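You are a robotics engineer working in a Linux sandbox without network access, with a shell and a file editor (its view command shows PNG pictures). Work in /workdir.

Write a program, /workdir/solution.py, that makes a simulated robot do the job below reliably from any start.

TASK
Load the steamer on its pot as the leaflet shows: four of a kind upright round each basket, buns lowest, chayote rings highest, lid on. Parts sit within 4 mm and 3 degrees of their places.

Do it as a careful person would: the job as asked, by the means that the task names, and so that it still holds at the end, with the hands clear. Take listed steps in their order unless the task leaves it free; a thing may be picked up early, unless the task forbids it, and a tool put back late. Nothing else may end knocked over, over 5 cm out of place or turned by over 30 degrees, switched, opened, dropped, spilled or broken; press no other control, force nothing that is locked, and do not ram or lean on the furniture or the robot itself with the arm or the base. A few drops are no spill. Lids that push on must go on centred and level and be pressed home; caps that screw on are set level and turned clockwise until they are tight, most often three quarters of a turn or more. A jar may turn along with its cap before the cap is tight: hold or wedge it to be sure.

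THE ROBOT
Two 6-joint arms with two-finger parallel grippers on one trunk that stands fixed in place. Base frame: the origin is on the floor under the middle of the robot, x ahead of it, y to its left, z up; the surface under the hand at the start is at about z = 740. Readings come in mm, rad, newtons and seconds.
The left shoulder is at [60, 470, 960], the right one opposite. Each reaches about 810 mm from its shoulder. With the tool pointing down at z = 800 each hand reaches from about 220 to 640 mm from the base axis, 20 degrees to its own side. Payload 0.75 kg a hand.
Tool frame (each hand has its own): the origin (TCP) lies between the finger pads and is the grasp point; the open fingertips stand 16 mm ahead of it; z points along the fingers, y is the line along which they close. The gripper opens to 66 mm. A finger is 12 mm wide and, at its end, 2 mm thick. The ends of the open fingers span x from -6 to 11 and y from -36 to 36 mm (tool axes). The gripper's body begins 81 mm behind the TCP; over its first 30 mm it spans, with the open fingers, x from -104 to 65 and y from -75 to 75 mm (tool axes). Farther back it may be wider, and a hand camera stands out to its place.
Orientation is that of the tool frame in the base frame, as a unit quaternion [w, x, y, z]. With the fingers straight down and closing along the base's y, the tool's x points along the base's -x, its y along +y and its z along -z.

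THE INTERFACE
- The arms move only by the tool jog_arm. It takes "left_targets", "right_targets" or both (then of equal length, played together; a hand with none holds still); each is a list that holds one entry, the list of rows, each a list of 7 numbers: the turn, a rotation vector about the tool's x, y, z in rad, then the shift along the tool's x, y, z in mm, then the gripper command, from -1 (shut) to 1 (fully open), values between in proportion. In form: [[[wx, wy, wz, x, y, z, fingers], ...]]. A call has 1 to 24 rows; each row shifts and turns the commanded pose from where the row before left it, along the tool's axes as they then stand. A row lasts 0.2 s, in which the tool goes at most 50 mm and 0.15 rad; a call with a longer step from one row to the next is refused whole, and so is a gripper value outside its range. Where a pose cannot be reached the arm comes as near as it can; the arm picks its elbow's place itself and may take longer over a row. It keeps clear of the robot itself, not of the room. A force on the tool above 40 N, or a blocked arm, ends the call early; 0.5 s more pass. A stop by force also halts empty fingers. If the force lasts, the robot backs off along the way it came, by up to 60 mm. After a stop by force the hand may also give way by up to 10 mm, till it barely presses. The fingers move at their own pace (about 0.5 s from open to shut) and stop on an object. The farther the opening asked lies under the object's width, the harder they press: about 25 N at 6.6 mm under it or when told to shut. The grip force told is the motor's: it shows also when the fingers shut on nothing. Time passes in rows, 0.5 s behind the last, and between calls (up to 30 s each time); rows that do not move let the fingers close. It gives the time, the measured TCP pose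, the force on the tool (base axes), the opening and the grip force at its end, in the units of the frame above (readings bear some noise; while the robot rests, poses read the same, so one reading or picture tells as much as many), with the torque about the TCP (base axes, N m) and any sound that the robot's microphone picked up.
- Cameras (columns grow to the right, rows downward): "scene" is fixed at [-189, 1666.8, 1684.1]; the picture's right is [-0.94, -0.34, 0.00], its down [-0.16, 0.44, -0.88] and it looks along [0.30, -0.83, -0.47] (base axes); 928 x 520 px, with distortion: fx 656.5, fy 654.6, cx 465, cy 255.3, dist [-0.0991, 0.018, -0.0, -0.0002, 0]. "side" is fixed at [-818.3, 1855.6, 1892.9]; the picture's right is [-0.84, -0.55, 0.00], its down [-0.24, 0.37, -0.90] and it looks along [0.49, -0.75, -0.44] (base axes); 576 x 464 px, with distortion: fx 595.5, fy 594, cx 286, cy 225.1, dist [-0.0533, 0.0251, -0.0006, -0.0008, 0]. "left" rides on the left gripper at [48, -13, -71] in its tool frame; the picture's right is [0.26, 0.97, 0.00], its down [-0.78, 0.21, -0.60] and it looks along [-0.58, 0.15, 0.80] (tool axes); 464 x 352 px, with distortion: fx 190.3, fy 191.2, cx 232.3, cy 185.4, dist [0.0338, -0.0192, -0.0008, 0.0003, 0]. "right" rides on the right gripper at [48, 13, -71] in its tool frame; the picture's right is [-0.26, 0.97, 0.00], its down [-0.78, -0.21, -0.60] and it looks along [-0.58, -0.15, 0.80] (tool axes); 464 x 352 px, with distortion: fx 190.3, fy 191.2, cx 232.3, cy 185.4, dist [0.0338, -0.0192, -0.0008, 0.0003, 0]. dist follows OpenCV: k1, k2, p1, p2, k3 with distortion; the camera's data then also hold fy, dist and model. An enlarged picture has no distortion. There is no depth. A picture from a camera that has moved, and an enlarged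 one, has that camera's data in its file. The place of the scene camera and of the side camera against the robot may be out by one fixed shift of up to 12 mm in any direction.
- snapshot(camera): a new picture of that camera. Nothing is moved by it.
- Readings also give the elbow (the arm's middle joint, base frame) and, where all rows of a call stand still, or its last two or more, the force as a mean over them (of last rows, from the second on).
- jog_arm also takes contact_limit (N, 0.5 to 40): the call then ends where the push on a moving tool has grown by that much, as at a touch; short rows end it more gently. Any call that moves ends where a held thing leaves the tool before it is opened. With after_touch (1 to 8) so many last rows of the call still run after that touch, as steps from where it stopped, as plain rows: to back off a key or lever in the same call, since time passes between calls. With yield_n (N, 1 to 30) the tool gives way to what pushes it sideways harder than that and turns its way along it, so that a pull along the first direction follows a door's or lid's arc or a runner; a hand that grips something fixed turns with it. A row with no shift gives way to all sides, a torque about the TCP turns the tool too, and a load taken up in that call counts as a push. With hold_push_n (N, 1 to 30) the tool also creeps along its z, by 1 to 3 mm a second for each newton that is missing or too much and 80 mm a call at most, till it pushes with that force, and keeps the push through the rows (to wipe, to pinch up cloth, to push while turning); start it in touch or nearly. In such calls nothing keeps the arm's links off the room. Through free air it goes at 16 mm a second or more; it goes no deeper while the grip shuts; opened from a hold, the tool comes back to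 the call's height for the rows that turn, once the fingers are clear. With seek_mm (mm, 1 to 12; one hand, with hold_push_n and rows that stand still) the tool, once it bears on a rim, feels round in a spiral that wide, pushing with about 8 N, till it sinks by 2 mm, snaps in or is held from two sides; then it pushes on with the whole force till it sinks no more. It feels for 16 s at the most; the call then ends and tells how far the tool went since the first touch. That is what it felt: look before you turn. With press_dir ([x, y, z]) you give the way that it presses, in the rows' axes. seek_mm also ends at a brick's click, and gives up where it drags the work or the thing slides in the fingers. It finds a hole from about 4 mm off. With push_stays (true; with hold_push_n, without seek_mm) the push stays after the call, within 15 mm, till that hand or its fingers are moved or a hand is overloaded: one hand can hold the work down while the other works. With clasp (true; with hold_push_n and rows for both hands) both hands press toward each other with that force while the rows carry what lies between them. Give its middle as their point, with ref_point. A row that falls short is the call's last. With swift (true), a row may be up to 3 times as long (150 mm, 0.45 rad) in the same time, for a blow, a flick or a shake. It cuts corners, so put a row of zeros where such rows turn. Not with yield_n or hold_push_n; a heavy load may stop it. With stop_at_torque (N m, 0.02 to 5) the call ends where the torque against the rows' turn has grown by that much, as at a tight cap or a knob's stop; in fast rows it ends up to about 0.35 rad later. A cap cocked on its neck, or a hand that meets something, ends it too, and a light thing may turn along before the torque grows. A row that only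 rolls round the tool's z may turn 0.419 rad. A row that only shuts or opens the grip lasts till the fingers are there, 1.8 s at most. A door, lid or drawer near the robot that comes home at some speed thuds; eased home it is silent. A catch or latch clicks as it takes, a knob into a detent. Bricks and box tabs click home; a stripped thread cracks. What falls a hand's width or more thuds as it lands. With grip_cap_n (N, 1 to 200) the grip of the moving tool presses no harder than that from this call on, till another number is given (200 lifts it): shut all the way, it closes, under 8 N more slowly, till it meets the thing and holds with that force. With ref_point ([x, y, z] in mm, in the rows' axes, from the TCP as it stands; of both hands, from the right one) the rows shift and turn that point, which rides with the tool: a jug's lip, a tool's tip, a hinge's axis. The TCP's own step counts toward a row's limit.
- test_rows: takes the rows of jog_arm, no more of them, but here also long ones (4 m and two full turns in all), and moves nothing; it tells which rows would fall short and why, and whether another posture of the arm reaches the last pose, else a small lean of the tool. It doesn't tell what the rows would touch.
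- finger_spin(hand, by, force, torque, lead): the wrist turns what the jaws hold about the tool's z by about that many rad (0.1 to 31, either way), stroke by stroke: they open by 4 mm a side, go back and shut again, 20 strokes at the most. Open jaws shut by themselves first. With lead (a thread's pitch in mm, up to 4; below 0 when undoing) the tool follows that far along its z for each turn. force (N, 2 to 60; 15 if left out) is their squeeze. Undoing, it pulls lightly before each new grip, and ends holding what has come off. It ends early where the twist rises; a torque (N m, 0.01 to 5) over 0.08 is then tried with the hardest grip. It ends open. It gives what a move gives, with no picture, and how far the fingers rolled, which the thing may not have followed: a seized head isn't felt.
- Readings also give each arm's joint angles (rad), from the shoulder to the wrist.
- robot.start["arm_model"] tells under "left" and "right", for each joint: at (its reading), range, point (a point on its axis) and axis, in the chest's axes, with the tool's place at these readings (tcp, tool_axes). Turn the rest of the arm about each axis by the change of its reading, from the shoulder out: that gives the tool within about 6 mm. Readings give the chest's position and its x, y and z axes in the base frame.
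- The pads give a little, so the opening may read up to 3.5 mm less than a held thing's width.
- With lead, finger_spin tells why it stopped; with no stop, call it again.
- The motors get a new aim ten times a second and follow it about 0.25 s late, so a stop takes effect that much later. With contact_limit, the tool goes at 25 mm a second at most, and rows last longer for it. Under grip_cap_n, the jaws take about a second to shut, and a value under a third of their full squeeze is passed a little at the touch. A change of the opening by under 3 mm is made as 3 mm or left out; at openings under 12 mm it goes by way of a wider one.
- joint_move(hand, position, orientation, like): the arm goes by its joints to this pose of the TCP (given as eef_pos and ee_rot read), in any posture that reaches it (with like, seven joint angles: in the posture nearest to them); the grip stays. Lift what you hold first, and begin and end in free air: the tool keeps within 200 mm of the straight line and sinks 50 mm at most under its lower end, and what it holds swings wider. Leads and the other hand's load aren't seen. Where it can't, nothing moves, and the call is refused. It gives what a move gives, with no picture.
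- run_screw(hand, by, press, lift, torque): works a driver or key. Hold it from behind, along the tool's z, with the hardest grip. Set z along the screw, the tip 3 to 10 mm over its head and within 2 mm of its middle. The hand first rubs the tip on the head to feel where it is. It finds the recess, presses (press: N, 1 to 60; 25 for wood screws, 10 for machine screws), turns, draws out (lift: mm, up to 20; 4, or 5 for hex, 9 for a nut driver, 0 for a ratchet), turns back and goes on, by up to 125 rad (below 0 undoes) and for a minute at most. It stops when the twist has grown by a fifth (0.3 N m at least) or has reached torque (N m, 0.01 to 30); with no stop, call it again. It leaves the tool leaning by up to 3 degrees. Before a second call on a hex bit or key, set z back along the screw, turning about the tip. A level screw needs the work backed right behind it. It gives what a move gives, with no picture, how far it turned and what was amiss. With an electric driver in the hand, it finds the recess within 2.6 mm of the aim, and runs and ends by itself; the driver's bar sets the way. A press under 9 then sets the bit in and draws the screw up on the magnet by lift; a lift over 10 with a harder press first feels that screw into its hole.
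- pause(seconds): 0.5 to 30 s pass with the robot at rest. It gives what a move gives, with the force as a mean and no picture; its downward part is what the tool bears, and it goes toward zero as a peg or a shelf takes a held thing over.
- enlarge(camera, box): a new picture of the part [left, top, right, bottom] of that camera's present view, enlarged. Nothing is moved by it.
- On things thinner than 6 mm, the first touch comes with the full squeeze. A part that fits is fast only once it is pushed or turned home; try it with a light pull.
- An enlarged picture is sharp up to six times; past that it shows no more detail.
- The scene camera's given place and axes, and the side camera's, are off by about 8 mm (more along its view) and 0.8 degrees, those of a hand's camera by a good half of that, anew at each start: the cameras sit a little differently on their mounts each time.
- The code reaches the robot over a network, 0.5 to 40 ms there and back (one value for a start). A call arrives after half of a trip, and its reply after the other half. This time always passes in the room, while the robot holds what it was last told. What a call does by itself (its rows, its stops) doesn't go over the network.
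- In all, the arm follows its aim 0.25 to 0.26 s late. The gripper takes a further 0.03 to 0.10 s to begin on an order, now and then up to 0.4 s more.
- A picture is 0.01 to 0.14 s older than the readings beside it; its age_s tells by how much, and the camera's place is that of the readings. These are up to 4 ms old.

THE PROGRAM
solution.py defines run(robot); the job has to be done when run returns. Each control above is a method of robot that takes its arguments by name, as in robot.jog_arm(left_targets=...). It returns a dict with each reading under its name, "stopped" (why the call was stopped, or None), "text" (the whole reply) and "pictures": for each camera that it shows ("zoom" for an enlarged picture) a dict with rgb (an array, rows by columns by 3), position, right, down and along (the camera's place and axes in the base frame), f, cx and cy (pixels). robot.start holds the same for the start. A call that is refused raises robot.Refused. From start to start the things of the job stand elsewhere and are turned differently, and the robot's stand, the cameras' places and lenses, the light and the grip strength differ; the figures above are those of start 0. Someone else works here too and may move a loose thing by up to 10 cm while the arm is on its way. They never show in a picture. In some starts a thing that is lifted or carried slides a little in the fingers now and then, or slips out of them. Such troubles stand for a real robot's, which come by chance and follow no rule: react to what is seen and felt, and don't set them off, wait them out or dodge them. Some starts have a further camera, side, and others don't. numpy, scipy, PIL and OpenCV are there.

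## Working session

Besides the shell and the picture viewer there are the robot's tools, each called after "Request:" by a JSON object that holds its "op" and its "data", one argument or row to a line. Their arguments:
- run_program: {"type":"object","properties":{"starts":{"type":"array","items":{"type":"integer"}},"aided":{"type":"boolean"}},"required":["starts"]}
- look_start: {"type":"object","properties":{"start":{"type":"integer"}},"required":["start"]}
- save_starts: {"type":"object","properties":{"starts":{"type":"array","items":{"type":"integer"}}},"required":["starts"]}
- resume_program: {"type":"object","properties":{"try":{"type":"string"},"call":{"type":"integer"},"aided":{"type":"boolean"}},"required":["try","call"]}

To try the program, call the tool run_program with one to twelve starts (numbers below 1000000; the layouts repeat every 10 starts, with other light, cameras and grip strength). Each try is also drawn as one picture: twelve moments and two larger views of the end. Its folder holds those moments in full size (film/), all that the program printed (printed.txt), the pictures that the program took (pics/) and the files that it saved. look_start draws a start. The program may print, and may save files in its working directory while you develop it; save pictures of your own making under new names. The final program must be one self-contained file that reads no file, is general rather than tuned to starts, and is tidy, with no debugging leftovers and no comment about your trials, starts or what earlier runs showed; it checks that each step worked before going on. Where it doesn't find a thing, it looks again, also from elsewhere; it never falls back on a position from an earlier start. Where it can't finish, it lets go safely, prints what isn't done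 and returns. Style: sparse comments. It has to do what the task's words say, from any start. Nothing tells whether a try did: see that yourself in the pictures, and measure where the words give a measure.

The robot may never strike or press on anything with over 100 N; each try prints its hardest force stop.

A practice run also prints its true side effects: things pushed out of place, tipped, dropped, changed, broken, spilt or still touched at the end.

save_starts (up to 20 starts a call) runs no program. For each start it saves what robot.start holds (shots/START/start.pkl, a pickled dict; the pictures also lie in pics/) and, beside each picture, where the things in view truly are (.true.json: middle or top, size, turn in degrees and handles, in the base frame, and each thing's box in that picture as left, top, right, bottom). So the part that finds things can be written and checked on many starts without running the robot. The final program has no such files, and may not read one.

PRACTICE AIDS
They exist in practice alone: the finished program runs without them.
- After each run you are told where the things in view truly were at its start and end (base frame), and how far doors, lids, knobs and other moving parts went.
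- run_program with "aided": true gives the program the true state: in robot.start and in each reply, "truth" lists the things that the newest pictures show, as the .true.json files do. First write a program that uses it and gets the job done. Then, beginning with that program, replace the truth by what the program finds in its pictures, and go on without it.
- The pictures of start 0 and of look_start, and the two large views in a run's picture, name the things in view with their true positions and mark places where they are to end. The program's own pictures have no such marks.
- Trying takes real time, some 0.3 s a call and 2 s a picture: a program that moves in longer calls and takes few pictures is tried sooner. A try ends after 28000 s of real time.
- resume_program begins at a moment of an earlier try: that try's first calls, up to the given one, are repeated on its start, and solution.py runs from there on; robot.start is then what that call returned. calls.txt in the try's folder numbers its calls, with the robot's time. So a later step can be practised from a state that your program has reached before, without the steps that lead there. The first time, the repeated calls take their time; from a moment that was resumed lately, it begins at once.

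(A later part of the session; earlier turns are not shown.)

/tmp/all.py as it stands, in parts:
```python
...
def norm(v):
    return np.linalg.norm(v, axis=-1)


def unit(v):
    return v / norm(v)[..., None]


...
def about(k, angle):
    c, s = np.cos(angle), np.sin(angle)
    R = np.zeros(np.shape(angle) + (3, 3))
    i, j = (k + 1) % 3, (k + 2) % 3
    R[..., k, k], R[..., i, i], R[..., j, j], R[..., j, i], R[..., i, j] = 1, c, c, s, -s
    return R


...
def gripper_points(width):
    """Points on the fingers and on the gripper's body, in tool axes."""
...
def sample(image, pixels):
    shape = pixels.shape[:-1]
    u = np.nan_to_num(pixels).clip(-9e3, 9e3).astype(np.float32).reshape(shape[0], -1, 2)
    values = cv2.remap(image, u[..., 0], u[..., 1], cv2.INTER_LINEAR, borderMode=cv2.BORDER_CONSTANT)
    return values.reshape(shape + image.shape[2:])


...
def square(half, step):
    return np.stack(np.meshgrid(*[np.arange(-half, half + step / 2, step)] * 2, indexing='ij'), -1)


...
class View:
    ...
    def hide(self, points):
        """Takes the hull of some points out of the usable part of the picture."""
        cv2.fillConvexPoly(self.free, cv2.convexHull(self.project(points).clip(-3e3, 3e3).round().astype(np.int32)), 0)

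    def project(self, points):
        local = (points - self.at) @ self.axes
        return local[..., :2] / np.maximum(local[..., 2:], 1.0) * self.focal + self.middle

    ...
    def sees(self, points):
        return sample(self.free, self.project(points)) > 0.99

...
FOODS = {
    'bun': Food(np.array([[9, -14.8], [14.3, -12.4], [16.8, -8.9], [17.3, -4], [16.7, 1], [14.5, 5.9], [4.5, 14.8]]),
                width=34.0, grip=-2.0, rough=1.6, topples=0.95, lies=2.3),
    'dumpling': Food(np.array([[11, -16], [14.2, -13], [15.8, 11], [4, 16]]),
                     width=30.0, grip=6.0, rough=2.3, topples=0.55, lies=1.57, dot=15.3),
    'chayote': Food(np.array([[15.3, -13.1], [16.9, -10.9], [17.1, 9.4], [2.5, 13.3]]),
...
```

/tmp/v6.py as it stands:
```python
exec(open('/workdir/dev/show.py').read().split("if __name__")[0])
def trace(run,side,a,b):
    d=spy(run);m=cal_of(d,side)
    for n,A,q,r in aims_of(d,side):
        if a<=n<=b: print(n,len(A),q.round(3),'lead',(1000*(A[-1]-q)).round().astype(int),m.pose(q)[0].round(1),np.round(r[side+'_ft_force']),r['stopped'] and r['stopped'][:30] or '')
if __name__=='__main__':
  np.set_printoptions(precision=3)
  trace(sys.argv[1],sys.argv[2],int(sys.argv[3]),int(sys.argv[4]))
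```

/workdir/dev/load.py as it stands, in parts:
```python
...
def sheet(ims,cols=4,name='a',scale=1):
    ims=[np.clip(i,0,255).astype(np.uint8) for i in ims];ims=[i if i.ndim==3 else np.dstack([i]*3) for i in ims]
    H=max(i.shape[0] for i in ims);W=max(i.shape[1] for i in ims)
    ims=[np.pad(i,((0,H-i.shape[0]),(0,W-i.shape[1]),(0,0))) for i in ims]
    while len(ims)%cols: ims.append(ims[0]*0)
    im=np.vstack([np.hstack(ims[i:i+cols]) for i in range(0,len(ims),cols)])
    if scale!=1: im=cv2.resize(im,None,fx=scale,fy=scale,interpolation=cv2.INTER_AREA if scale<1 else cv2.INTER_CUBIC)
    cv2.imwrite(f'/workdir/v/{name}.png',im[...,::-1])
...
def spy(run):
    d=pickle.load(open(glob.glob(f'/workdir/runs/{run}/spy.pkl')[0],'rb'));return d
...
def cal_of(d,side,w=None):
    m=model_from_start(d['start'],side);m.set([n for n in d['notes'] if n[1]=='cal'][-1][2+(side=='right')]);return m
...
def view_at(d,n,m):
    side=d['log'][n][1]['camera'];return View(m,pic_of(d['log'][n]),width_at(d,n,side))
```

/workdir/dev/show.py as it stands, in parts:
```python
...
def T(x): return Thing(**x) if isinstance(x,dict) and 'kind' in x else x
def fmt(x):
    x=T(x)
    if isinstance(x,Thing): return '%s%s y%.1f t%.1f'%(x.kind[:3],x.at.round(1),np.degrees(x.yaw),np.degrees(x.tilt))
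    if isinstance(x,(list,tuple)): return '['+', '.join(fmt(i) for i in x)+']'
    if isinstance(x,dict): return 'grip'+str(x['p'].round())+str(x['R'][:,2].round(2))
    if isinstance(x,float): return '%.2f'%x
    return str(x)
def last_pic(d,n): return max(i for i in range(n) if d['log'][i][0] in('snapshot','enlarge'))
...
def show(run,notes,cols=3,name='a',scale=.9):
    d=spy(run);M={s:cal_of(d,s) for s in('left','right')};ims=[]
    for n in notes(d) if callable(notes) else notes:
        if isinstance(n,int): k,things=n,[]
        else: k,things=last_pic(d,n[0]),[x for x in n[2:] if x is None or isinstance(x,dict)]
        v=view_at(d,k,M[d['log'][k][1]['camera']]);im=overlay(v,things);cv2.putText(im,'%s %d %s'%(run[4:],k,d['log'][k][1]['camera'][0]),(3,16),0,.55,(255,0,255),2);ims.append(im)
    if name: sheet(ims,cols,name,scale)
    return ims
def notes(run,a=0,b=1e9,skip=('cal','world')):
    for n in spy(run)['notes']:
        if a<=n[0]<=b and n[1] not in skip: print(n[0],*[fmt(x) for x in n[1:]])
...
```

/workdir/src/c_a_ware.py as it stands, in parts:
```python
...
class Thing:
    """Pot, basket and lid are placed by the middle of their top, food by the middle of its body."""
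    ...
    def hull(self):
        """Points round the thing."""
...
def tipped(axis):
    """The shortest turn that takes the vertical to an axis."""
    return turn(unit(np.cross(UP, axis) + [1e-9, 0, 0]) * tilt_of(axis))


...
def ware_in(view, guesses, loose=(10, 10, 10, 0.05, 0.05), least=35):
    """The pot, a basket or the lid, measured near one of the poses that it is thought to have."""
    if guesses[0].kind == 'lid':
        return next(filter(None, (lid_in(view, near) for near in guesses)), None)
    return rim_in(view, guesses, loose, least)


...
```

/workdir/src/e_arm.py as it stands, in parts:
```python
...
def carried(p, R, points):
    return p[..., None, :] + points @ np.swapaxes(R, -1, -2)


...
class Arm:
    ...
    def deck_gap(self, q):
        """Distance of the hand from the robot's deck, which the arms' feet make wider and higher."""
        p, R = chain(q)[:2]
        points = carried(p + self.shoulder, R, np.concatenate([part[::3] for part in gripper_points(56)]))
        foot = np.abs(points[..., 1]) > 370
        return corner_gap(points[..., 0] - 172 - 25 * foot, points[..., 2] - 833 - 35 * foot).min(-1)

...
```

View /workdir/v/a.png

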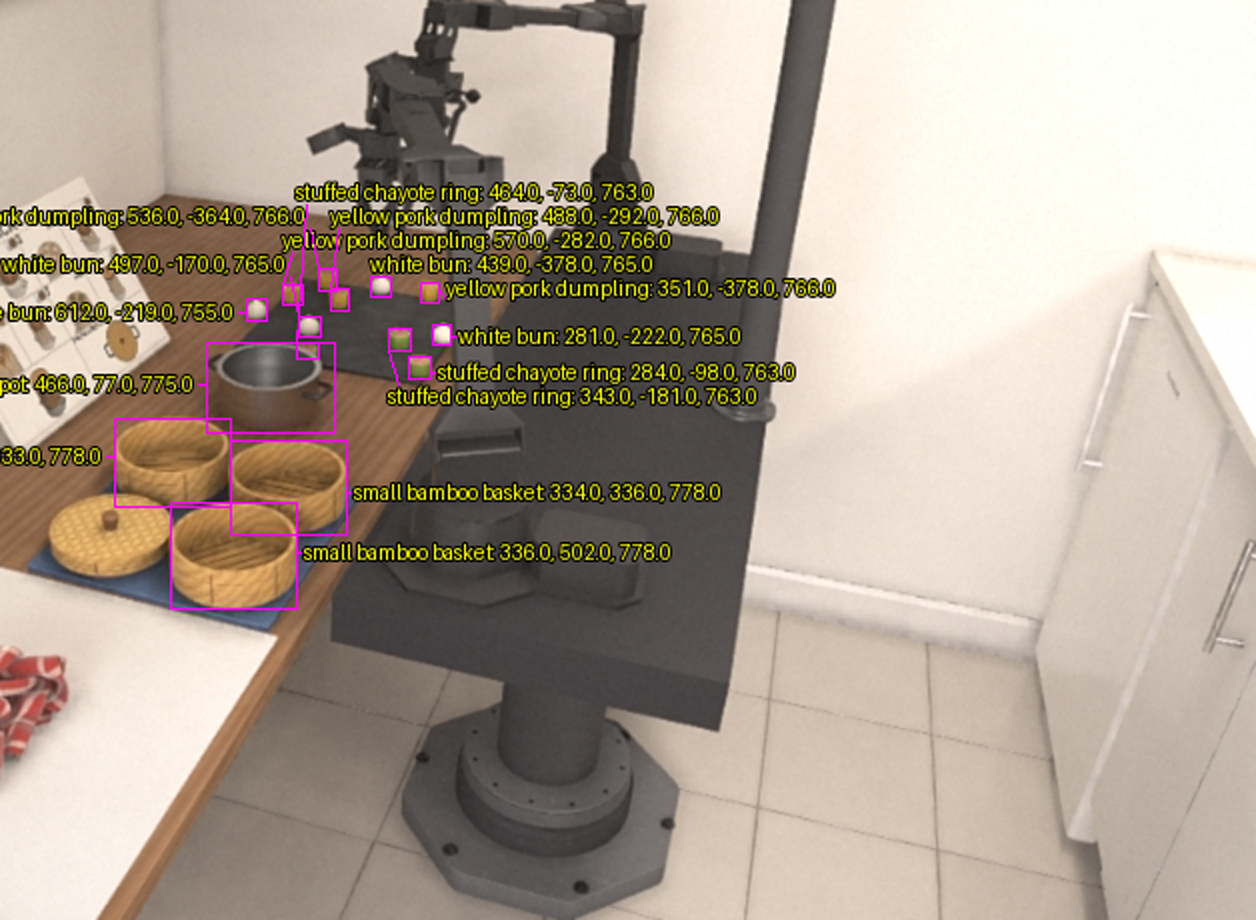

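```bash
cd /workdir; python3 - <<'E'
p='src/e_arm.py';s=open(p).read()
s=s.replace("""        points = carried(p + self.shoulder, R, np.concatenate([part[::3] for part in gripper_points(56)]))
""","""        fingers, housing = gripper_points(56)
        points = carried(p + self.shoulder, R, np.concatenate([fingers[::11], housing]))
""")
open(p,'w').write(s)
E
python3 dev/show.py 020_start9 325 360 | cut -c1-170;python3 dev/show.py 020_start9 775 810 | cut -c1-170; python3 /tmp/v6.py 020_start9 right 343 349;  python3 /tmp/v6.py 020_start9 right 783 795; cat /tmp/w6.py
```

```text
326 down [ 0.16 -0.97 -1.26]
327 shut bun 30.90
330 hand bun[517.2 -48.6 879.8] y-1.2 t0.8 bun[517.7 -48.6 879.9] y-0.1 t4.7 [-0.5   0.02  0.1 ]
330 rim [-0.11  0.1  -0.53]
332 slot right 3 [ 0.02  0.3  -0.97] [-0.02 -0.3   1.77]
335 left bun[516.3 -48.9 828.3] y0.0 t0.0 False [-0.69 -0.05 -0.17]
338 examine right bun[ 515.4 -486.8  764.4] y0.0 t0.0 bun[ 516.4 -486.3  765.1] y-0.1 t6.9
339 direct right bun[ 516.4 -486.3  765.1] y0.0 t0.0 1 [2.91, False, 0.44]
342 hover right bun[ 516.4 -486.3  765.1] y0.0 t0.0 bun[ 514.3 -486.8  765.1] y-0.1 t4.0
347 down [ 3.39  1.4  -4.9 ]
347 T 347 the hand did not get down to a bun
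352 examine right bun[ 514.3 -486.8  765.1] y0.0 t0.0 bun[ 514.6 -486.8  765.3] y-0.1 t5.5
353 direct right bun[ 514.6 -486.8  765.3] y0.0 t0.0 1 [2.99, False, 0.44]
355 hover right bun[ 514.6 -486.8  765.3] y0.0 t0.0 bun[ 515.6 -485.7  765.2] y-0.0 t3.0
357 down [ 0.01  0.11 -1.5 ]
358 shut bun 30.00
777 hover right cha[ 665.  -308.3  757.7] y0.3 t20.7 cha[ 665.  -308.8  757.9] y0.3 t21.7
779 down [-0.38  0.93 -1.47]
780 shut chayote 32.10
784 hand cha[336.3  38.3 802. ] y5.6 t1.4 cha[336.8  38.4 801.1] y0.1 t4.5 [-0.09 -0.03  1.03]
785 T 785 the right arm was out of reach
790 T 790 in recovery the right arm was stopped in row 6 (right hand): the held thing left the tool; the command
796 examine right cha[ 576.8 -185.3  763.1] y1.3 t0.0 None
799 examine right cha[ 576.8 -185.3  763.1] y1.3 t0.0 None
802 examine right cha[ 576.8 -185.3  763.1] y1.3 t0.0 None
803 T 803 a chayote is not where it was
805 examine right cha[ 599.3 -486.2  764. ] y0.0 t0.0 cha[ 600.1 -485.7  765.4] y0.0 t0.0
806 aside right cha[ 600.1 -485.7  765.4] y0.0 t0.0 [339.55  36.99 740.  ] 8.48 [0. 0. 0.]
809 hover right cha[ 600.1 -485.7  765.4] y0.0 t0.0 cha[ 599.  -487.5  765.4] y0.0 t2.1
343 2 [-0.126  0.46   2.049  0.631  0.308 -1.058] lead [ -2 -12  -3   2  -2   3] [ 509.9 -488.6  779.7] [ 3.  0. -1.] 
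344 2 [-0.125  0.46   2.05   0.63   0.305 -1.048] lead [ -3 -12  -5   3   0  -7] [ 509.6 -488.5  779.5] [ 3. -0. -1.] 
345 2 [-0.125  0.46   2.05   0.631  0.306 -1.051] lead [ -3 -12  -5   2  -1  -4] [ 509.6 -488.5  779.4] [ 2. -0. -1.] 
346 2 [-0.125  0.46   2.05   0.631  0.306 -1.051] lead [ -3 -12  -5   2  -1  -4] [ 509.6 -488.5  779.4] [ 2.  0. -1.] 
347 1 [-0.125  0.46   2.05   0.631  0.306 -1.051] lead [ -3 -12  -5   2  -1  -4] [ 509.6 -488.5  779.4] [ 2. -0. -2.] 
348 8 [-0.126  0.327  2.039  0.41   0.428 -0.818] lead [ -3 -24 -20  14   1 -11] [ 508.2 -489.5  829.5] [-1. -1. -2.] 
349 1 [-0.126  0.326  2.039  0.424  0.428 -0.83 ] lead [  0 -16  -9 -13  -1  13] [ 508.6 -488.8  830.1] [ 1.  0. -1.] 
784 7 [ 1.298  0.831  1.238 -0.747  1.005 -1.44 ] lead [-10  55 -12 -31 -45  59] [327.2  39.  810. ] [-0.  0.  3.] 
785 1 [ 1.298  0.831  1.238 -0.747  1.005 -1.44 ] lead [-10  55 -12 -31 -45  59] [327.2  39.  810. ] [0. 1. 3.] 
786 1 [ 1.298  0.831  1.238 -0.749  1.006 -1.438] lead [  1 -24  -7  -3  -2   0] [327.7  38.9 810.3] [ 1.  3. -1.] 
787 1 [ 1.298  0.83   1.24  -0.751  1.003 -1.435] lead [  1 -23 -10  -2   1  -3] [327.7  38.9 810.3] [ 2.  3. -0.] 
788 19 [ 0.843  0.66   0.758 -0.4    1.491 -2.254] lead [ -4  -9 -23   2   8  -7] [ 503.7  -88.8 1024.3] [-2. -1. -2.] 
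789 19 [ 0.601  0.666  0.743 -0.281  1.494 -2.466] lead [-306  233  184  122 -444 -195] [ 571.8 -184.  1019.2] [-6. -4. -2.] stopped in row 6 (right hand):
790 1 [ 0.601  0.668  0.738 -0.281  1.499 -2.464] lead [-307  231  188  122 -449 -196] [ 571.6 -184.1 1019.1] [-5. -4. -3.] 
791 1 [ 0.601  0.666  0.743 -0.281  1.494 -2.466] lead [  0 -23 -10  -2   0   2] [ 571.8 -184.  1019.2] [-2. -2. -2.] 
792 1 [ 0.601  0.666  0.743 -0.281  1.494 -2.466] lead [  0 -23 -10  -2   0   2] [ 571.8 -184.  1019.2] [-1. -0. -0.] 
793 8 [ 0.601  0.745  0.459 -0.283  1.691 -2.516] lead [ -1   2 -40  -2  12  -5] [ 571.1 -184.2 1059.3] [-0. -0. -1.] 
794 17 [ 0.333  0.844  1.05   0.411  1.128 -1.348] lead [-6 -7 -9  9  7  6] [ 591.4 -207.2  838.2] [ 2. -0.  1.] 
exec(open('/workdir/dev/show.py').read().split("if __name__")[0])
def trace(run,a,b):
    d=spy(run);M={s:cal_of(d,s) for s in('left','right')};ev=[]
    tops=[(n[0],T(n[4])) for n in d['notes'] if n[1]=='watch'];dn=[n for n in d['notes'] if n[1]=='done' and n[0]<a]
    top=T([n for n in d['notes'] if n[1]=='watch' and n[0]<=dn[-1][0]][-1][3]);print('top',fmt(top))
    post=[Post(top.at,75)]
    for side in M:
      for n,A,q,r in aims_of(d,side):
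        if a<=n<=b:
            m=M[side];p,R=m.pose(q);qq=q+m.offsets+m.give*gravity_torques(q);_,_,e,w=chain(qq);e,w=m.base+m.base_axes@e,m.base+m.base_axes@w
            s=np.linspace(0,1,31);g=clearance((w+s[:,None]*(e-w))[:,None],post,0);s2=np.linspace(0,1,21);g2=clearance((w+s2[:,None]*(p-w))[:,None],post,0)
            F,H=gripper_points(r[side+'_gripper_width']);gh=clearance(carried(p,R,H)[:,None],post,0)
            ev.append((n,'%s rows %d p %s fore %.0f@%.2f hand-axis %.0f@%.2f housing %.0f %s F %s q %s'%(side[0],len(A),p.round(),g.min(),s[g.argmin()],g2.min(),s2[g2.argmin()],gh.min(),H[gh.argmin()].round(),np.round(r[side+'_ft_force']),q.round(1))))
    for n in d['notes']:
        if a<=n[0]<=b and n[1] in('direct','aside','T','hover','shut'): ev.append((n[0]-.5,' '.join(fmt(x) for x in n[1:])[:130]))
    for e in sorted(ev,key=lambda e:e[0]): print(*e)
trace(sys.argv[1],int(sys.argv[2]),int(sys.argv[3]))
```

```bash
cd /workdir; for s in 2 4 5 8; do echo start $s; grep -v '^$' runs/020_start$s/printed.txt | head -20; done; python3 dev/show.py 020_start2 566 600 | cut -c1-170
```

```text
start 2
T 225 a bun is not where it was
T 242 a bun is not where it was
T 322 the basket does not sit right
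T 576 the left arm finds no free way
T 581 the left arm finds no free way
T 585 the left arm finds no free way
The steamer is loaded.
start 4
T 706 a bun was taken for something else
The steamer is loaded.
start 5
T 583 the steamer is not where it was
T 895 the left arm cannot follow its path
T 916 the left arm was stopped in row 5 (left hand): the held thing left the tool; the commanded
A lid has slipped out of the left hand.
The steamer is loaded.
start 8
T 173 a bun has been moved
T 622 the steamer is not where it was
The steamer is loaded.
566 step [-0.11  0.1  -1.68] [-2.10, 1.90, -1.70]
568 step [0.   0.66 0.88] [1.40, 0.80, -0.70]
569 watch bas[506.1  85.7 956.8] y72.8 t3.0 bas[506.2  85.7 957. ] y73.0 t2.8 bas[505.2  89.7 905.7] y72.6 t0.0
569 in [ 0.15 -0.84  3.35] [0.23 0.26 0.25] 2.78
572 watch bas[506.2  85.7 957. ] y73.0 t2.8 bas[505.2  87.4 953.8] y73.0 t0.2 bas[505.2  89.7 905.7] y72.6 t0.0
572 done basket [-0.16 -1.8   0.06] 0.22 0.27
574 examine right cha[481.2 -96.5 762.8] y0.0 t0.0 cha[478.8 -94.  765.3] y0.0 t0.0
575 direct left cha[478.8 -94.  765.3] y0.0 t0.0 3 [3.47, False, 0.70]
576 T 576 the left arm finds no free way
579 examine right cha[478.8 -94.  765.3] y0.0 t0.0 cha[480.5 -97.4 764.9] y0.0 t1.9
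580 direct left cha[480.5 -97.4 764.9] y0.0 t0.0 3 [3.31, False, 0.70]
581 T 581 the left arm finds no free way
583 examine right cha[480.5 -97.4 764.9] y0.0 t0.0 cha[479.8 -96.7 764.5] y0.0 t1.0
584 direct left cha[479.8 -96.7 764.5] y0.0 t0.0 3 [3.44, False, 0.70]
585 T 585 the left arm finds no free way
587 examine right cha[479.8 -96.7 764.5] y0.0 t0.0 cha[480.7 -97.6 765.3] y-0.0 t2.2
588 aside right cha[480.7 -97.6 765.3] y0.0 t0.0 [329.98   0.47 740.  ] 8.41 [0. 0. 0.]
590 hover right cha[480.7 -97.6 765.3] y0.0 t0.0 cha[480.2 -94.4 765.5] y0.0 t1.0
593 down [ 0.49 -0.23 -0.24]
594 shut chayote 33.00
598 hand cha[329.4   1.4 804.8] y90.2 t0.7 cha[329.9   2.1 803.8] y-0.1 t4.8 [-0.82 -0.18  0.97]
```

```bash
cd /workdir; python3 dev/show.py 020_start5 572 592 | cut -c1-170; python3 dev/show.py 020_start5 870 940 | cut -c1-170;  python3 /tmp/v6.py 020_start5 left 884 897; python3 dev/show.py 020_start8 612 630 | cut -c1-170; python3 dev/show.py 020_start2 216 260 | cut -c1-170; cat > /tmp/y5.py <<'E'
exec(open('/workdir/dev/show.py').read().split("if __name__")[0])
ims=[]
for a in sys.argv[1:]:
    run,k=a.split(':');d=spy(run);ims+=show(run,[last_pic(d,int(k))],name=None)
sheet(ims,3 if len(ims)!=4 else 2,'a',.93 if len(ims)!=4 else 1.2)
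E
python3 /tmp/y5.py 020_start5:583 020_start8:622 020_start2:225 020_start2:242 020_start4:706 020_start8:173
```

```text
574 hover left cha[325.5  -2.1 752. ] y0.0 t0.0 cha[323.3  -3.3 751.8] y-0.2 t9.0
578 down [-0.44  0.19  0.15]
579 shut chayote 32.70
583 hand cha[456.7  58.9 974.8] y90.2 t0.9 cha[455.6  60.  975. ] y-0.0 t0.9 [ 1.51  0.11 -0.36]
583 T 583 the steamer is not where it was
877 watch lid[486.2  36.4 985.1] y7.1 t3.5 lid[486.6  36.1 983.7] y7.4 t2.3 bas[485.1  36.7 952.9] y7.2 t0.0
886 watch lid[484.4  35.8 994.4] y6.8 t1.8 lid[483.9  36.  995.4] y6.8 t1.7 bas[485.1  36.7 952.9] y7.2 t0.0
886 over [-0.89 -0.14 20.49] [-0.66 -0.45 -0.08]
890 step [ 1.97 -1.12  4.66] [3.20, -3.10, 0.40]
894 step [ 0.22 -0.04 -7.35] [-4.30, 5.70, -2.60]
895 watch lid[484.7  35.8 986.2] y6.7 t2.5 lid[485.4  35.3 986.4] y7.3 t0.7 bas[485.1  36.7 952.9] y7.2 t0.0
895 in [ 1.29 -1.92 11.54] [-2.69 -1.71  0.48] 0.74
895 T 895 the left arm cannot follow its path
906 plan lid 5.49 5.48 grip[-0.  0. 23.][ 0.14 -0.4  -0.91]
910 hover left lid[563.6 436.9 779.3] y2.1 t0.5 lid[563.7 437.  779. ] y2.1 t0.1
914 down [ 0.32 -0.05 -0.19]
915 shut lid 20.10
916 T 916 the left arm was stopped in row 5 (left hand): the held thing left the tool; the commanded
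922 plan lid 5.49 5.48 grip[-0.  0. 23.][ 0.14 -0.4  -0.91]
927 hover left lid[559.8 436.7 779.3] y4.9 t0.8 lid[559.6 437.3 779.2] y5.0 t0.1
930 down [-0.36 -0.09 -1.62]
931 shut lid 20.10
935 watch lid[ 460.7   59.9 1020.2] y6.7 t2.7 lid[ 461.5   60.5 1019.7] y6.3 t1.8 bas[486.2  35.5 953.5] y7.2 t0.0
937 watch lid[486.   35.2 994.5] y6.9 t2.6 lid[486.2  35.  994.5] y6.9 t2.6 bas[486.2  35.5 953.1] y7.2 t0.0
884 2 [-0.763  0.845  0.41  -0.09   1.546  0.301] lead [ -2 -38  36   2 -32   7] [ 484.9   33.1 1018.1] [-3.  3. -1.] 
886 2 [-0.763  0.852  0.453 -0.084  1.512  0.307] lead [ -3 -40  19  -2 -16   2] [ 487.8   32.6 1000.6] [ 4. -3.  0.] 
887 2 [-0.763  0.844  0.426 -0.083  1.536  0.305] lead [ -3 -32  14  -6 -21  -2] [ 486.2   34.  1013.1] [-7.  6. -4.] 
888 2 [-0.763  0.853  0.427 -0.086  1.526  0.302] lead [ -2 -40  29  -7 -23   0] [ 487.2   31.8 1008.4] [ 3. -4.  0.] 
889 2 [-0.763  0.85   0.451 -0.092  1.526  0.304] lead [ -3 -38   9  -2  -9  -2] [ 484.8   33.2 1001.8] [ 3. -3.  0.] 
890 2 [-0.763  0.847  0.449 -0.089  1.527  0.304] lead [ -3 -25  11   0 -16  -2] [ 485.1   33.7 1003.9] [-6.  7. -3.] 
891 2 [-0.762  0.853  0.463 -0.09   1.505  0.304] lead [ -3 -30   4   1  -4  -3] [487.1  31.6 996.9] [ 6. -7.  5.] 
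892 2 [-0.763  0.853  0.436 -0.088  1.53   0.301] lead [ -2 -30   4  -1 -15   4] [ 485.8   32.9 1004.7] [-5.  4. -3.] 
893 2 [-0.763  0.851  0.427 -0.088  1.533  0.303] lead [ -2 -28  21  -1 -25   2] [ 485.9   32.6 1008.9] [-4.  6. -3.] 
895 1 [-0.763  0.851  0.427 -0.088  1.533  0.303] lead [ -2 -28  21  -1 -25   2] [ 485.9   32.6 1008.9] [-4.  4. -2.] 
896 1 [-0.763  0.855  0.412 -0.089  1.54   0.304] lead [ -1 -25  -3   1  -4   0] [ 486.2   32.3 1011.4] [ 2. -2.  1.] 
897 16 [-0.206  0.483  0.942 -0.287  1.506  0.951] lead [  5 -37  -3  -5  -1  12] [ 559.9  304.  1053.7] [ 8. -3.  2.] 
614 hover left cha[336.4 -50.9 750.1] y0.0 t0.0 cha[340.3 -52.7 750.1] y-0.1 t4.8
617 down [-0.95  0.98 -1.29]
618 shut chayote 32.20
622 hand cha[454.4  58.6 974.8] y-24.4 t0.9 cha[454.2  59.6 975.7] y0.0 t2.2 [ 0.74  0.5  -1.  ]
622 T 622 the steamer is not where it was
217 examine left bun[692.8 -19.  762.2] y0.0 t0.0 None
220 examine left bun[692.8 -19.  762.2] y0.0 t0.0 None
224 examine left bun[692.8 -19.  762.2] y0.0 t0.0 None
225 T 225 a bun is not where it was
233 examine left bun[692.4 -18.9 762.2] y0.0 t0.0 None
236 examine left bun[692.4 -18.9 762.2] y0.0 t0.0 None
241 examine left bun[692.4 -18.9 762.2] y0.0 t0.0 None
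242 T 242 a bun is not where it was
251 examine right bun[ 622.5 -214.7  764.3] y0.0 t0.0 bun[ 622.8 -215.4  764.2] y-0.0 t2.7
252 aside right bun[ 622.8 -215.4  764.2] y0.0 t0.0 [329.98   0.47 740.  ] 7.36 [-15. -15.   0.]
254 hover right bun[ 622.8 -215.4  764.2] y0.0 t0.0 bun[ 623.7 -215.7  764.3] y0.0 t3.8
257 down [-0.45  0.12 -1.09]
258 shut bun 30.60
```

View /workdir/v/a.png

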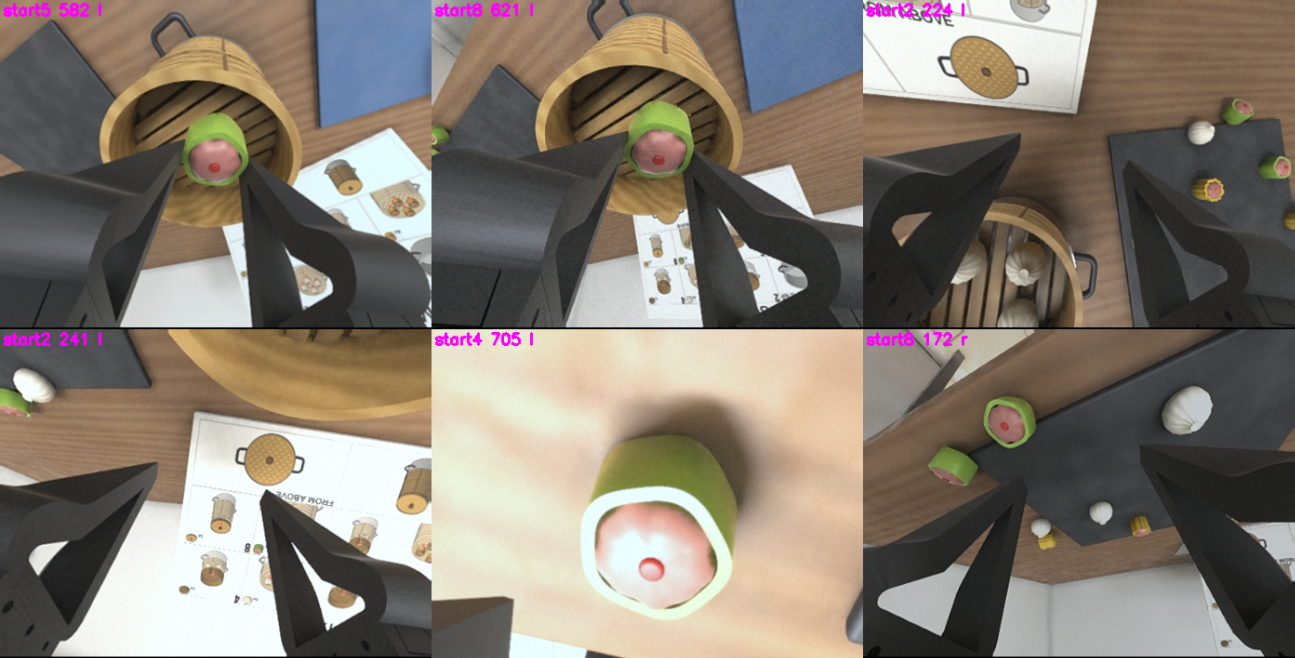

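```bash
cd /workdir; grep -n "yellowness, view.project" src/c_a_ware.py; grep -n "fingers\[::11\]" src/e_arm.py; grep -n "drop in" src/g_ware.py; cat > /tmp/y6.py <<'E'
exec(open('/workdir/dev/show.py').read().split("if __name__")[0])
_f=fit_rim;got=[]
def fit_rim(*a,**k):
    r=_f(*a,**k);got.append((r[0].round(1),round(r[2][0].share,2),len(r[2][0].rays)) if r else (0,0));return r
for run,k0 in (('020_start5',583),('020_start8',622)):
    d=spy(run);m=cal_of(d,'left');k=last_pic(d,k0);v=view_at(d,k,m)
    top=T([n for n in d['notes'] if n[1]=='watch' and n[0]<k0][-1][3]);h=[n for n in d['notes'] if n[1]=='hand' and n[0]==k0][0]
    v.hide(T(h[3]).hull());got.clear()
    print(fmt(top),fmt(ware_in(v,[Thing('basket',top.at,about(2,top.yaw))],(6,6,2,.003,.003),22)),got)
d=spy('020_start4');k=last_pic(d,706);v=view_at(d,k,cal_of(d,'left'));n=[n for n in d['notes'] if n[1]=='examine' and n[0]==706][0];piece=T(n[4])
flat = square(17, 1.0).reshape(-1, 2);points = piece.at + flat[norm(flat) < 17] @ tipped(unit(v.at - piece.at))[:, :2].T
px=v.project(points[v.sees(points)]);red,yel,rgb=(sample(i,px) for i in (v.redness,v.yellowness,v.rgb))
print(fmt(piece),np.percentile(red,[1,5,10,20,50,80,95]),np.percentile(yel,[5,50,80,90,95]),[((red<-t)&(yel>.3)&(rgb[:,1]<240)).mean() for t in (.1,.05,.02,0)],(red+yel>.3).mean(),v.model.white)
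notes('020_start4',700,730)
E
python3 /tmp/y6.py | cut -c1-260
```

```text
44:    shade = sample(view.light + 2 * view.yellowness, view.project(points))
117:        points = carried(p + self.shoulder, R, np.concatenate([fingers[::11], housing]))
162:                   for swing in swings for drop in (0, 5, 12)]
bas[485.   35.6 953.2] y7.2 t0.3 bas[485.2  34.5 954.5] y8.2 t0.1 [(array([485.2,  34.5, 954.5]), np.float64(0.92), 58), (array([485.6,  29.5, 950.4]), np.float64(0.56), 35)]
bas[476.6  26.5 953.4] y177.7 t0.2 bas[477.5  26.3 954.5] y178.5 t0.4 [(array([477.5,  26.3, 954.5]), np.float64(0.84), 48), (array([482.2,  27.2, 950.2]), np.float64(0.47), 27)]
cha[280.8  34.3 753.2] y5.8 t41.6 [-0.1  -0.08 -0.08 -0.08 -0.01  0.16  0.32] [-0.08  0.05  0.17  0.7   0.78] [np.float64(0.012373453318335208), np.float64(0.08098987626546682), np.float64(0.10911136107986502), np.float64(0.12823397075365578)] 0.31046119235095
706 examine left cha[283.9  34.6 753.1] y0.0 t0.0 cha[280.8  34.3 753.2] y5.8 t41.6
706 T 706 a bun was taken for something else
713 examine left cha[288.6  29.6 761.8] y0.0 t0.0 cha[283.8  31.3 750.9] y-0.0 t2.7
714 direct left cha[283.8  31.3 750.9] y0.0 t0.0 1 [7.62, False, 0.00]
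717 hover left cha[283.8  31.3 750.9] y0.0 t0.0 cha[282.8  35.5 751. ] y0.1 t7.5
720 down [ 0.22 -0.63 -0.07]
721 shut chayote 33.00
724 hand cha[448.  108.1 972.9] y-49.4 t1.3 cha[446.  107.7 973.7] y0.0 t2.8 [ 1.86  0.67 -0.78]
724 rim [ 0.25 -0.04  0.08]
727 slot left 1 [-0.85 -0.06  1.02] [ 0.85  0.06 -0.22]
730 left cha[450.1 108.5 923.1] y0.0 t0.0 False [ 1.    1.24 -0.  ]
```

```bash
cd /workdir; python3 dev/show.py 020_start5 845 878 | cut -c1-170;  python3 /tmp/v6.py 020_start5 left 862 884 | cut -c1-150; python3 dev/show.py 020_start5 935 980 | cut -c1-170; python3 /tmp/v6.py 020_start5 left 932 950 | cut -c1-150
```

```text
847 watch lid[ 460.2   60.2 1019.6] y6.9 t2.5 lid[ 460.    61.3 1019.7] y6.7 t2.1 bas[485.1  36.8 952.8] y7.2 t0.0
849 watch lid[485.3  36.1 993.8] y6.7 t2.5 lid[485.   35.8 993.6] y6.6 t2.5 bas[485.1  36.7 952.9] y7.2 t0.0
857 watch lid[484.5  36.3 988.3] y6.6 t3.0 lid[484.5  36.1 988.5] y6.7 t2.8 bas[485.1  36.7 952.9] y7.2 t0.0
857 over [-0.6   0.38 13.65] [ 0.23  0.25 -0.19]
861 step [-0.56  0.81  0.01] [2.70, -3.10, 1.30]
865 step [-2.11  1.31 -2.91] [0.70, -1.40, 0.90]
866 watch lid[487.1  34.5 981.8] y6.9 t2.5 lid[487.8  34.3 981.6] y7.5 t1.1 bas[485.1  36.7 952.9] y7.2 t0.0
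866 in [ 3.96 -2.81  6.68] [-2.45 -2.24  0.68] 1.12
868 watch lid[485.6  35.1 994.5] y7.0 t2.2 lid[485.4  35.5 994.4] y7.1 t2.4 bas[485.1  36.7 952.9] y7.2 t0.0
877 watch lid[486.2  36.4 985.1] y7.1 t3.5 lid[486.6  36.1 983.7] y7.4 t2.3 bas[485.1  36.7 952.9] y7.2 t0.0
862 2 [-0.763  0.708  0.743 -0.089  1.301  0.306] lead [ -2 -20  -7  -3  -5   6] [484.8  34.8 997.8] [-6.  5. -3.] 
863 2 [-0.762  0.708  0.722 -0.09   1.312  0.309] lead [ -2 -20   2  -2 -17   4] [ 485.8   34.3 1004.9] [-7.  6. -3.] 
864 2 [-0.762  0.71   0.726 -0.089  1.296  0.308] lead [ -2 -22   8  -5 -11   5] [ 487.6   32.7 1003.8] [ 1. -1.  1.] 
866 10 [-0.763  0.818  0.468 -0.089  1.501  0.294] lead [ -6  -9 -24   3   7  -1] [ 486.1   32.6 1016.6] [-7.  8. -4.] 
868 2 [-0.763  0.83   0.447 -0.087  1.517  0.294] lead [ -3 -30  20   0 -21   6] [ 486.    32.9 1015.9] [-3.  4. -1.] 
869 2 [-0.763  0.828  0.474 -0.087  1.499  0.298] lead [ -2 -28   4  -1 -10   6] [ 486.4   32.4 1008.7] [-1.  2. -2.] 
870 2 [-0.763  0.829  0.464 -0.087  1.499  0.299] lead [ -3 -29  -5  -1   1   6] [ 487.3   31.8 1011.4] [ 4. -3.  0.] 
871 2 [-0.763  0.829  0.467 -0.086  1.509  0.299] lead [ -3 -29  -9  -4  -1   7] [ 485.7   33.4 1009.9] [ 2. -2. -0.] 
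872 2 [-0.763  0.837  0.418 -0.091  1.532  0.301] lead [ -3 -37  27   0 -26   4] [ 486.    32.1 1020.4] [-4.  4. -2.] 
873 2 [-0.763  0.839  0.462 -0.089  1.51   0.301] lead [ -3 -39   4   1 -13   4] [ 485.9   32.3 1005.4] [-4.  3. -3.] 
874 2 [-0.763  0.832  0.43  -0.091  1.526  0.302] lead [ -3 -31  12   4 -16  -3] [ 485.7   32.3 1020.2] [-5.  5. -3.] 
875 2 [-0.763  0.84   0.453 -0.082  1.515  0.297] lead [ -3 -40  10  -4 -16  -1] [ 487.    33.2 1007.4] [-3.  4. -3.] 
877 2 [-0.763  0.836  0.46  -0.086  1.511  0.296] lead [ -3 -29 -22  -4   5   7] [ 486.3   32.9 1007.9] [-2.  0. -2.] 
878 2 [-0.764  0.835  0.411 -0.091  1.545  0.298] lead [ -2 -28  15  -1 -20   9] [ 484.2   33.1 1023.4] [-5.  6. -4.] 
879 2 [-0.763  0.839  0.454 -0.092  1.518  0.307] lead [ -2 -32  -3   3  -9   3] [ 484.9   32.4 1008.3] [-4.  3. -3.] 
880 2 [-0.764  0.836  0.428 -0.084  1.534  0.307] lead [ -2 -29   2  -2 -12  -3] [ 485.6   33.7 1017.5] [-6.  4. -4.] 
881 2 [-0.764  0.846  0.423 -0.083  1.528  0.305] lead [ -2 -39  18  -6 -14  -5] [ 487.1   32.3 1013.5] [ 4. -4.  1.] 
882 2 [-0.763  0.844  0.425 -0.089  1.542  0.298] lead [ -2 -37  17  -2 -17  -1] [ 484.4   33.7 1013.6] [ 1. -0.  0.] 
883 2 [-0.763  0.833  0.447 -0.093  1.53   0.299] lead [ -2 -26  -2   2 -10   5] [ 483.6   33.5 1013.1] [-6.  4. -3.] 
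884 2 [-0.763  0.845  0.41  -0.09   1.546  0.301] lead [ -2 -38  36   2 -32   7] [ 484.9   33.1 1018.1] [-3.  3. -1.] 
935 watch lid[ 460.7   59.9 1020.2] y6.7 t2.7 lid[ 461.5   60.5 1019.7] y6.3 t1.8 bas[486.2  35.5 953.5] y7.2 t0.0
937 watch lid[486.   35.2 994.5] y6.9 t2.6 lid[486.2  35.  994.5] y6.9 t2.6 bas[486.2  35.5 953.1] y7.2 t0.0
946 watch lid[486.6  33.8 992.2] y7.0 t2.5 lid[486.5  34.  992.2] y7.2 t2.5 bas[486.2  35.5 953.1] y7.2 t0.0
946 over [ 0.32 -0.52 17.18] [-0.01  0.11  0.34]
949 step [ 0.19 -0.68  1.19] [2.00, -1.10, -0.20]
951 step [0.23 0.85 0.64] [4.50, -3.60, 2.20]
952 watch lid[486.1  33.5 978.4] y6.5 t3.1 lid[486.4  33.4 978.2] y6.6 t2.9 bas[486.2  35.5 953.1] y7.2 t0.0
952 in [ 0.12 -0.99  3.19] [ 0.33  0.29 -0.28] 2.92
955 watch lid[486.4  33.4 978.2] y6.6 t2.9 lid[486.4  33.9 974.2] y6.6 t0.2 bas[486.2  35.5 953.1] y7.2 t0.0
955 done lid [ 0.89 -1.78 -0.92] 0.17 -0.22
932 13 [-0.182  0.417  1.089 -0.287  1.374  0.923] lead [ -4 -10 -16  -1  -6  -6] [ 561.1  317.4 1043.8] [-7.  1. -4.] 
933 13 [-0.759  0.522  0.92  -0.093  1.282  0.315] lead [ -3 -13 -14  -1  -8  -5] [ 461.    59.1 1044.2] [-4.  5. -4.] 
935 10 [-0.764  0.722  0.65  -0.085  1.365  0.292] lead [ -5  -8 -25  -1   2  -6] [ 485.8   33.7 1018.9] [-7.  8. -4.] 
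937 2 [-0.764  0.722  0.651 -0.085  1.356  0.291] lead [ -2 -18  -2  -4  -2   2] [ 486.9   32.4 1019.2] [ 2. -2.  1.] 
938 2 [-0.763  0.723  0.675 -0.089  1.346  0.294] lead [ -2 -18 -14  -1   4   2] [ 485.8   33.  1011.2] [ 2. -3.  1.] 
939 2 [-0.764  0.722  0.667 -0.087  1.36   0.292] lead [ -2 -18 -16  -1  -6   5] [ 484.5   34.  1013. ] [-6.  6. -3.] 
940 2 [-0.764  0.72   0.665 -0.088  1.354  0.296] lead [ -2 -16 -13   0  -6   1] [ 485.5   33.2 1015.5] [-7.  7. -4.] 
941 2 [-0.764  0.723  0.662 -0.087  1.351  0.295] lead [ -2 -18  -3  -1  -7   0] [ 486.3   32.4 1015.3] [-0.  0.  1.] 
942 2 [-0.764  0.724  0.676 -0.087  1.345  0.294] lead [ -2 -20 -14   0   3  -2] [ 485.8   32.9 1009.6] [ 3. -2. -0.] 
943 2 [-0.764  0.72   0.662 -0.087  1.363  0.294] lead [ -2 -15 -11   0  -9  -5] [ 484.4   34.1 1016. ] [-8.  6. -4.] 
944 2 [-0.764  0.722  0.658 -0.088  1.354  0.289] lead [ -2 -18   1   2 -10  -3] [ 486.2   32.5 1016.7] [-3.  3. -1.] 
946 2 [-0.764  0.723  0.678 -0.087  1.338  0.293] lead [ -2 -18  -1   1  -6   4] [ 486.7   32.4 1010. ] [ 2. -2.  2.] 
947 2 [-0.764  0.726  0.687 -0.087  1.332  0.292] lead [ -2 -21  -7   0  -1   9] [ 486.7   32.5 1005.4] [ 5. -4.  2.] 
948 2 [-0.764  0.725  0.682 -0.085  1.341  0.293] lead [ -2 -20 -14  -3  -3  10] [ 486.    33.2 1007.3] [ 2. -1. -0.] 
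949 2 [-0.764  0.724  0.69  -0.085  1.332  0.306] lead [ -2 -19  -7  -5  -4   1] [ 486.5   32.9 1006. ] [-2.  2. -1.] 
950 2 [-0.763  0.723  0.702 -0.093  1.32   0.306] lead [ -3 -19 -13   2   3  -7] [ 486.    31.7 1002.8] [ 4. -4.  2.] 
```

```bash
cd /workdir; cat > /tmp/y7.py <<'E'
exec(open('/workdir/dev/show.py').read().split("if __name__")[0])
R={}
for run in sorted(glob.glob('/workdir/runs/020_*')+glob.glob('/workdir/runs/017_*')):
    run=run.split('/')[-1];d=spy(run);M={s:cal_of(d,s) for s in('left','right')}
    for n in d['notes']:
        if n[1]=='examine' and n[4]:
            k=last_pic(d,n[0]);v=view_at(d,k,M[n[2]]);piece=T(n[4])
            tt=d['log'][k][2].get('truth');tt=tt['things'] if isinstance(tt,dict) else tt
            t=min(tt,key=lambda t:norm(t['centre']-piece.at))
            if norm(t['centre']-piece.at)>15: continue
            kind=[f for f in FOODS if f in t['name']]
            if not kind: continue
            flat = square(17, 1.0).reshape(-1, 2);points = piece.at + flat[norm(flat) < 17] @ tipped(unit(v.at - piece.at))[:, :2].T
            px=v.project(points[v.sees(points)]);red,yel,rgb=(sample(i,px) for i in (v.redness,v.yellowness,v.rgb))
            R.setdefault(kind[0],[]).append([((red<-t)&(yel>.3)&(rgb[:,1]<240)).mean() for t in (.1,.07,.05,.03)]+[(red+yel>.3).mean()])
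np.set_printoptions(precision=3)
for k,a in R.items(): a=np.sort(a,0);print(k,len(a));print(a[[0,1,2,-3,-2,-1]])
E
python3 /tmp/y7.py
```

```text
bun 155
[[0.    0.    0.    0.    0.   ]
 [0.    0.    0.    0.    0.   ]
 [0.    0.    0.    0.    0.   ]
 [0.    0.    0.    0.    0.079]
 [0.    0.    0.    0.    0.079]
 [0.003 0.003 0.003 0.003 0.124]]
dumpling 180
[[0.    0.    0.    0.    0.453]
 [0.    0.    0.    0.    0.454]
 [0.    0.    0.    0.    0.522]
 [0.    0.    0.037 0.102 1.   ]
 [0.    0.    0.126 0.276 1.   ]
 [0.    0.    0.155 0.281 1.   ]]
chayote 148
[[0.012 0.053 0.081 0.1   0.31 ]
 [0.047 0.152 0.179 0.181 0.394]
 [0.171 0.177 0.195 0.205 0.441]
 [0.971 0.976 0.983 0.988 1.   ]
 [0.982 0.997 0.997 0.997 1.   ]
 [0.991 0.997 0.998 0.999 1.   ]]
```

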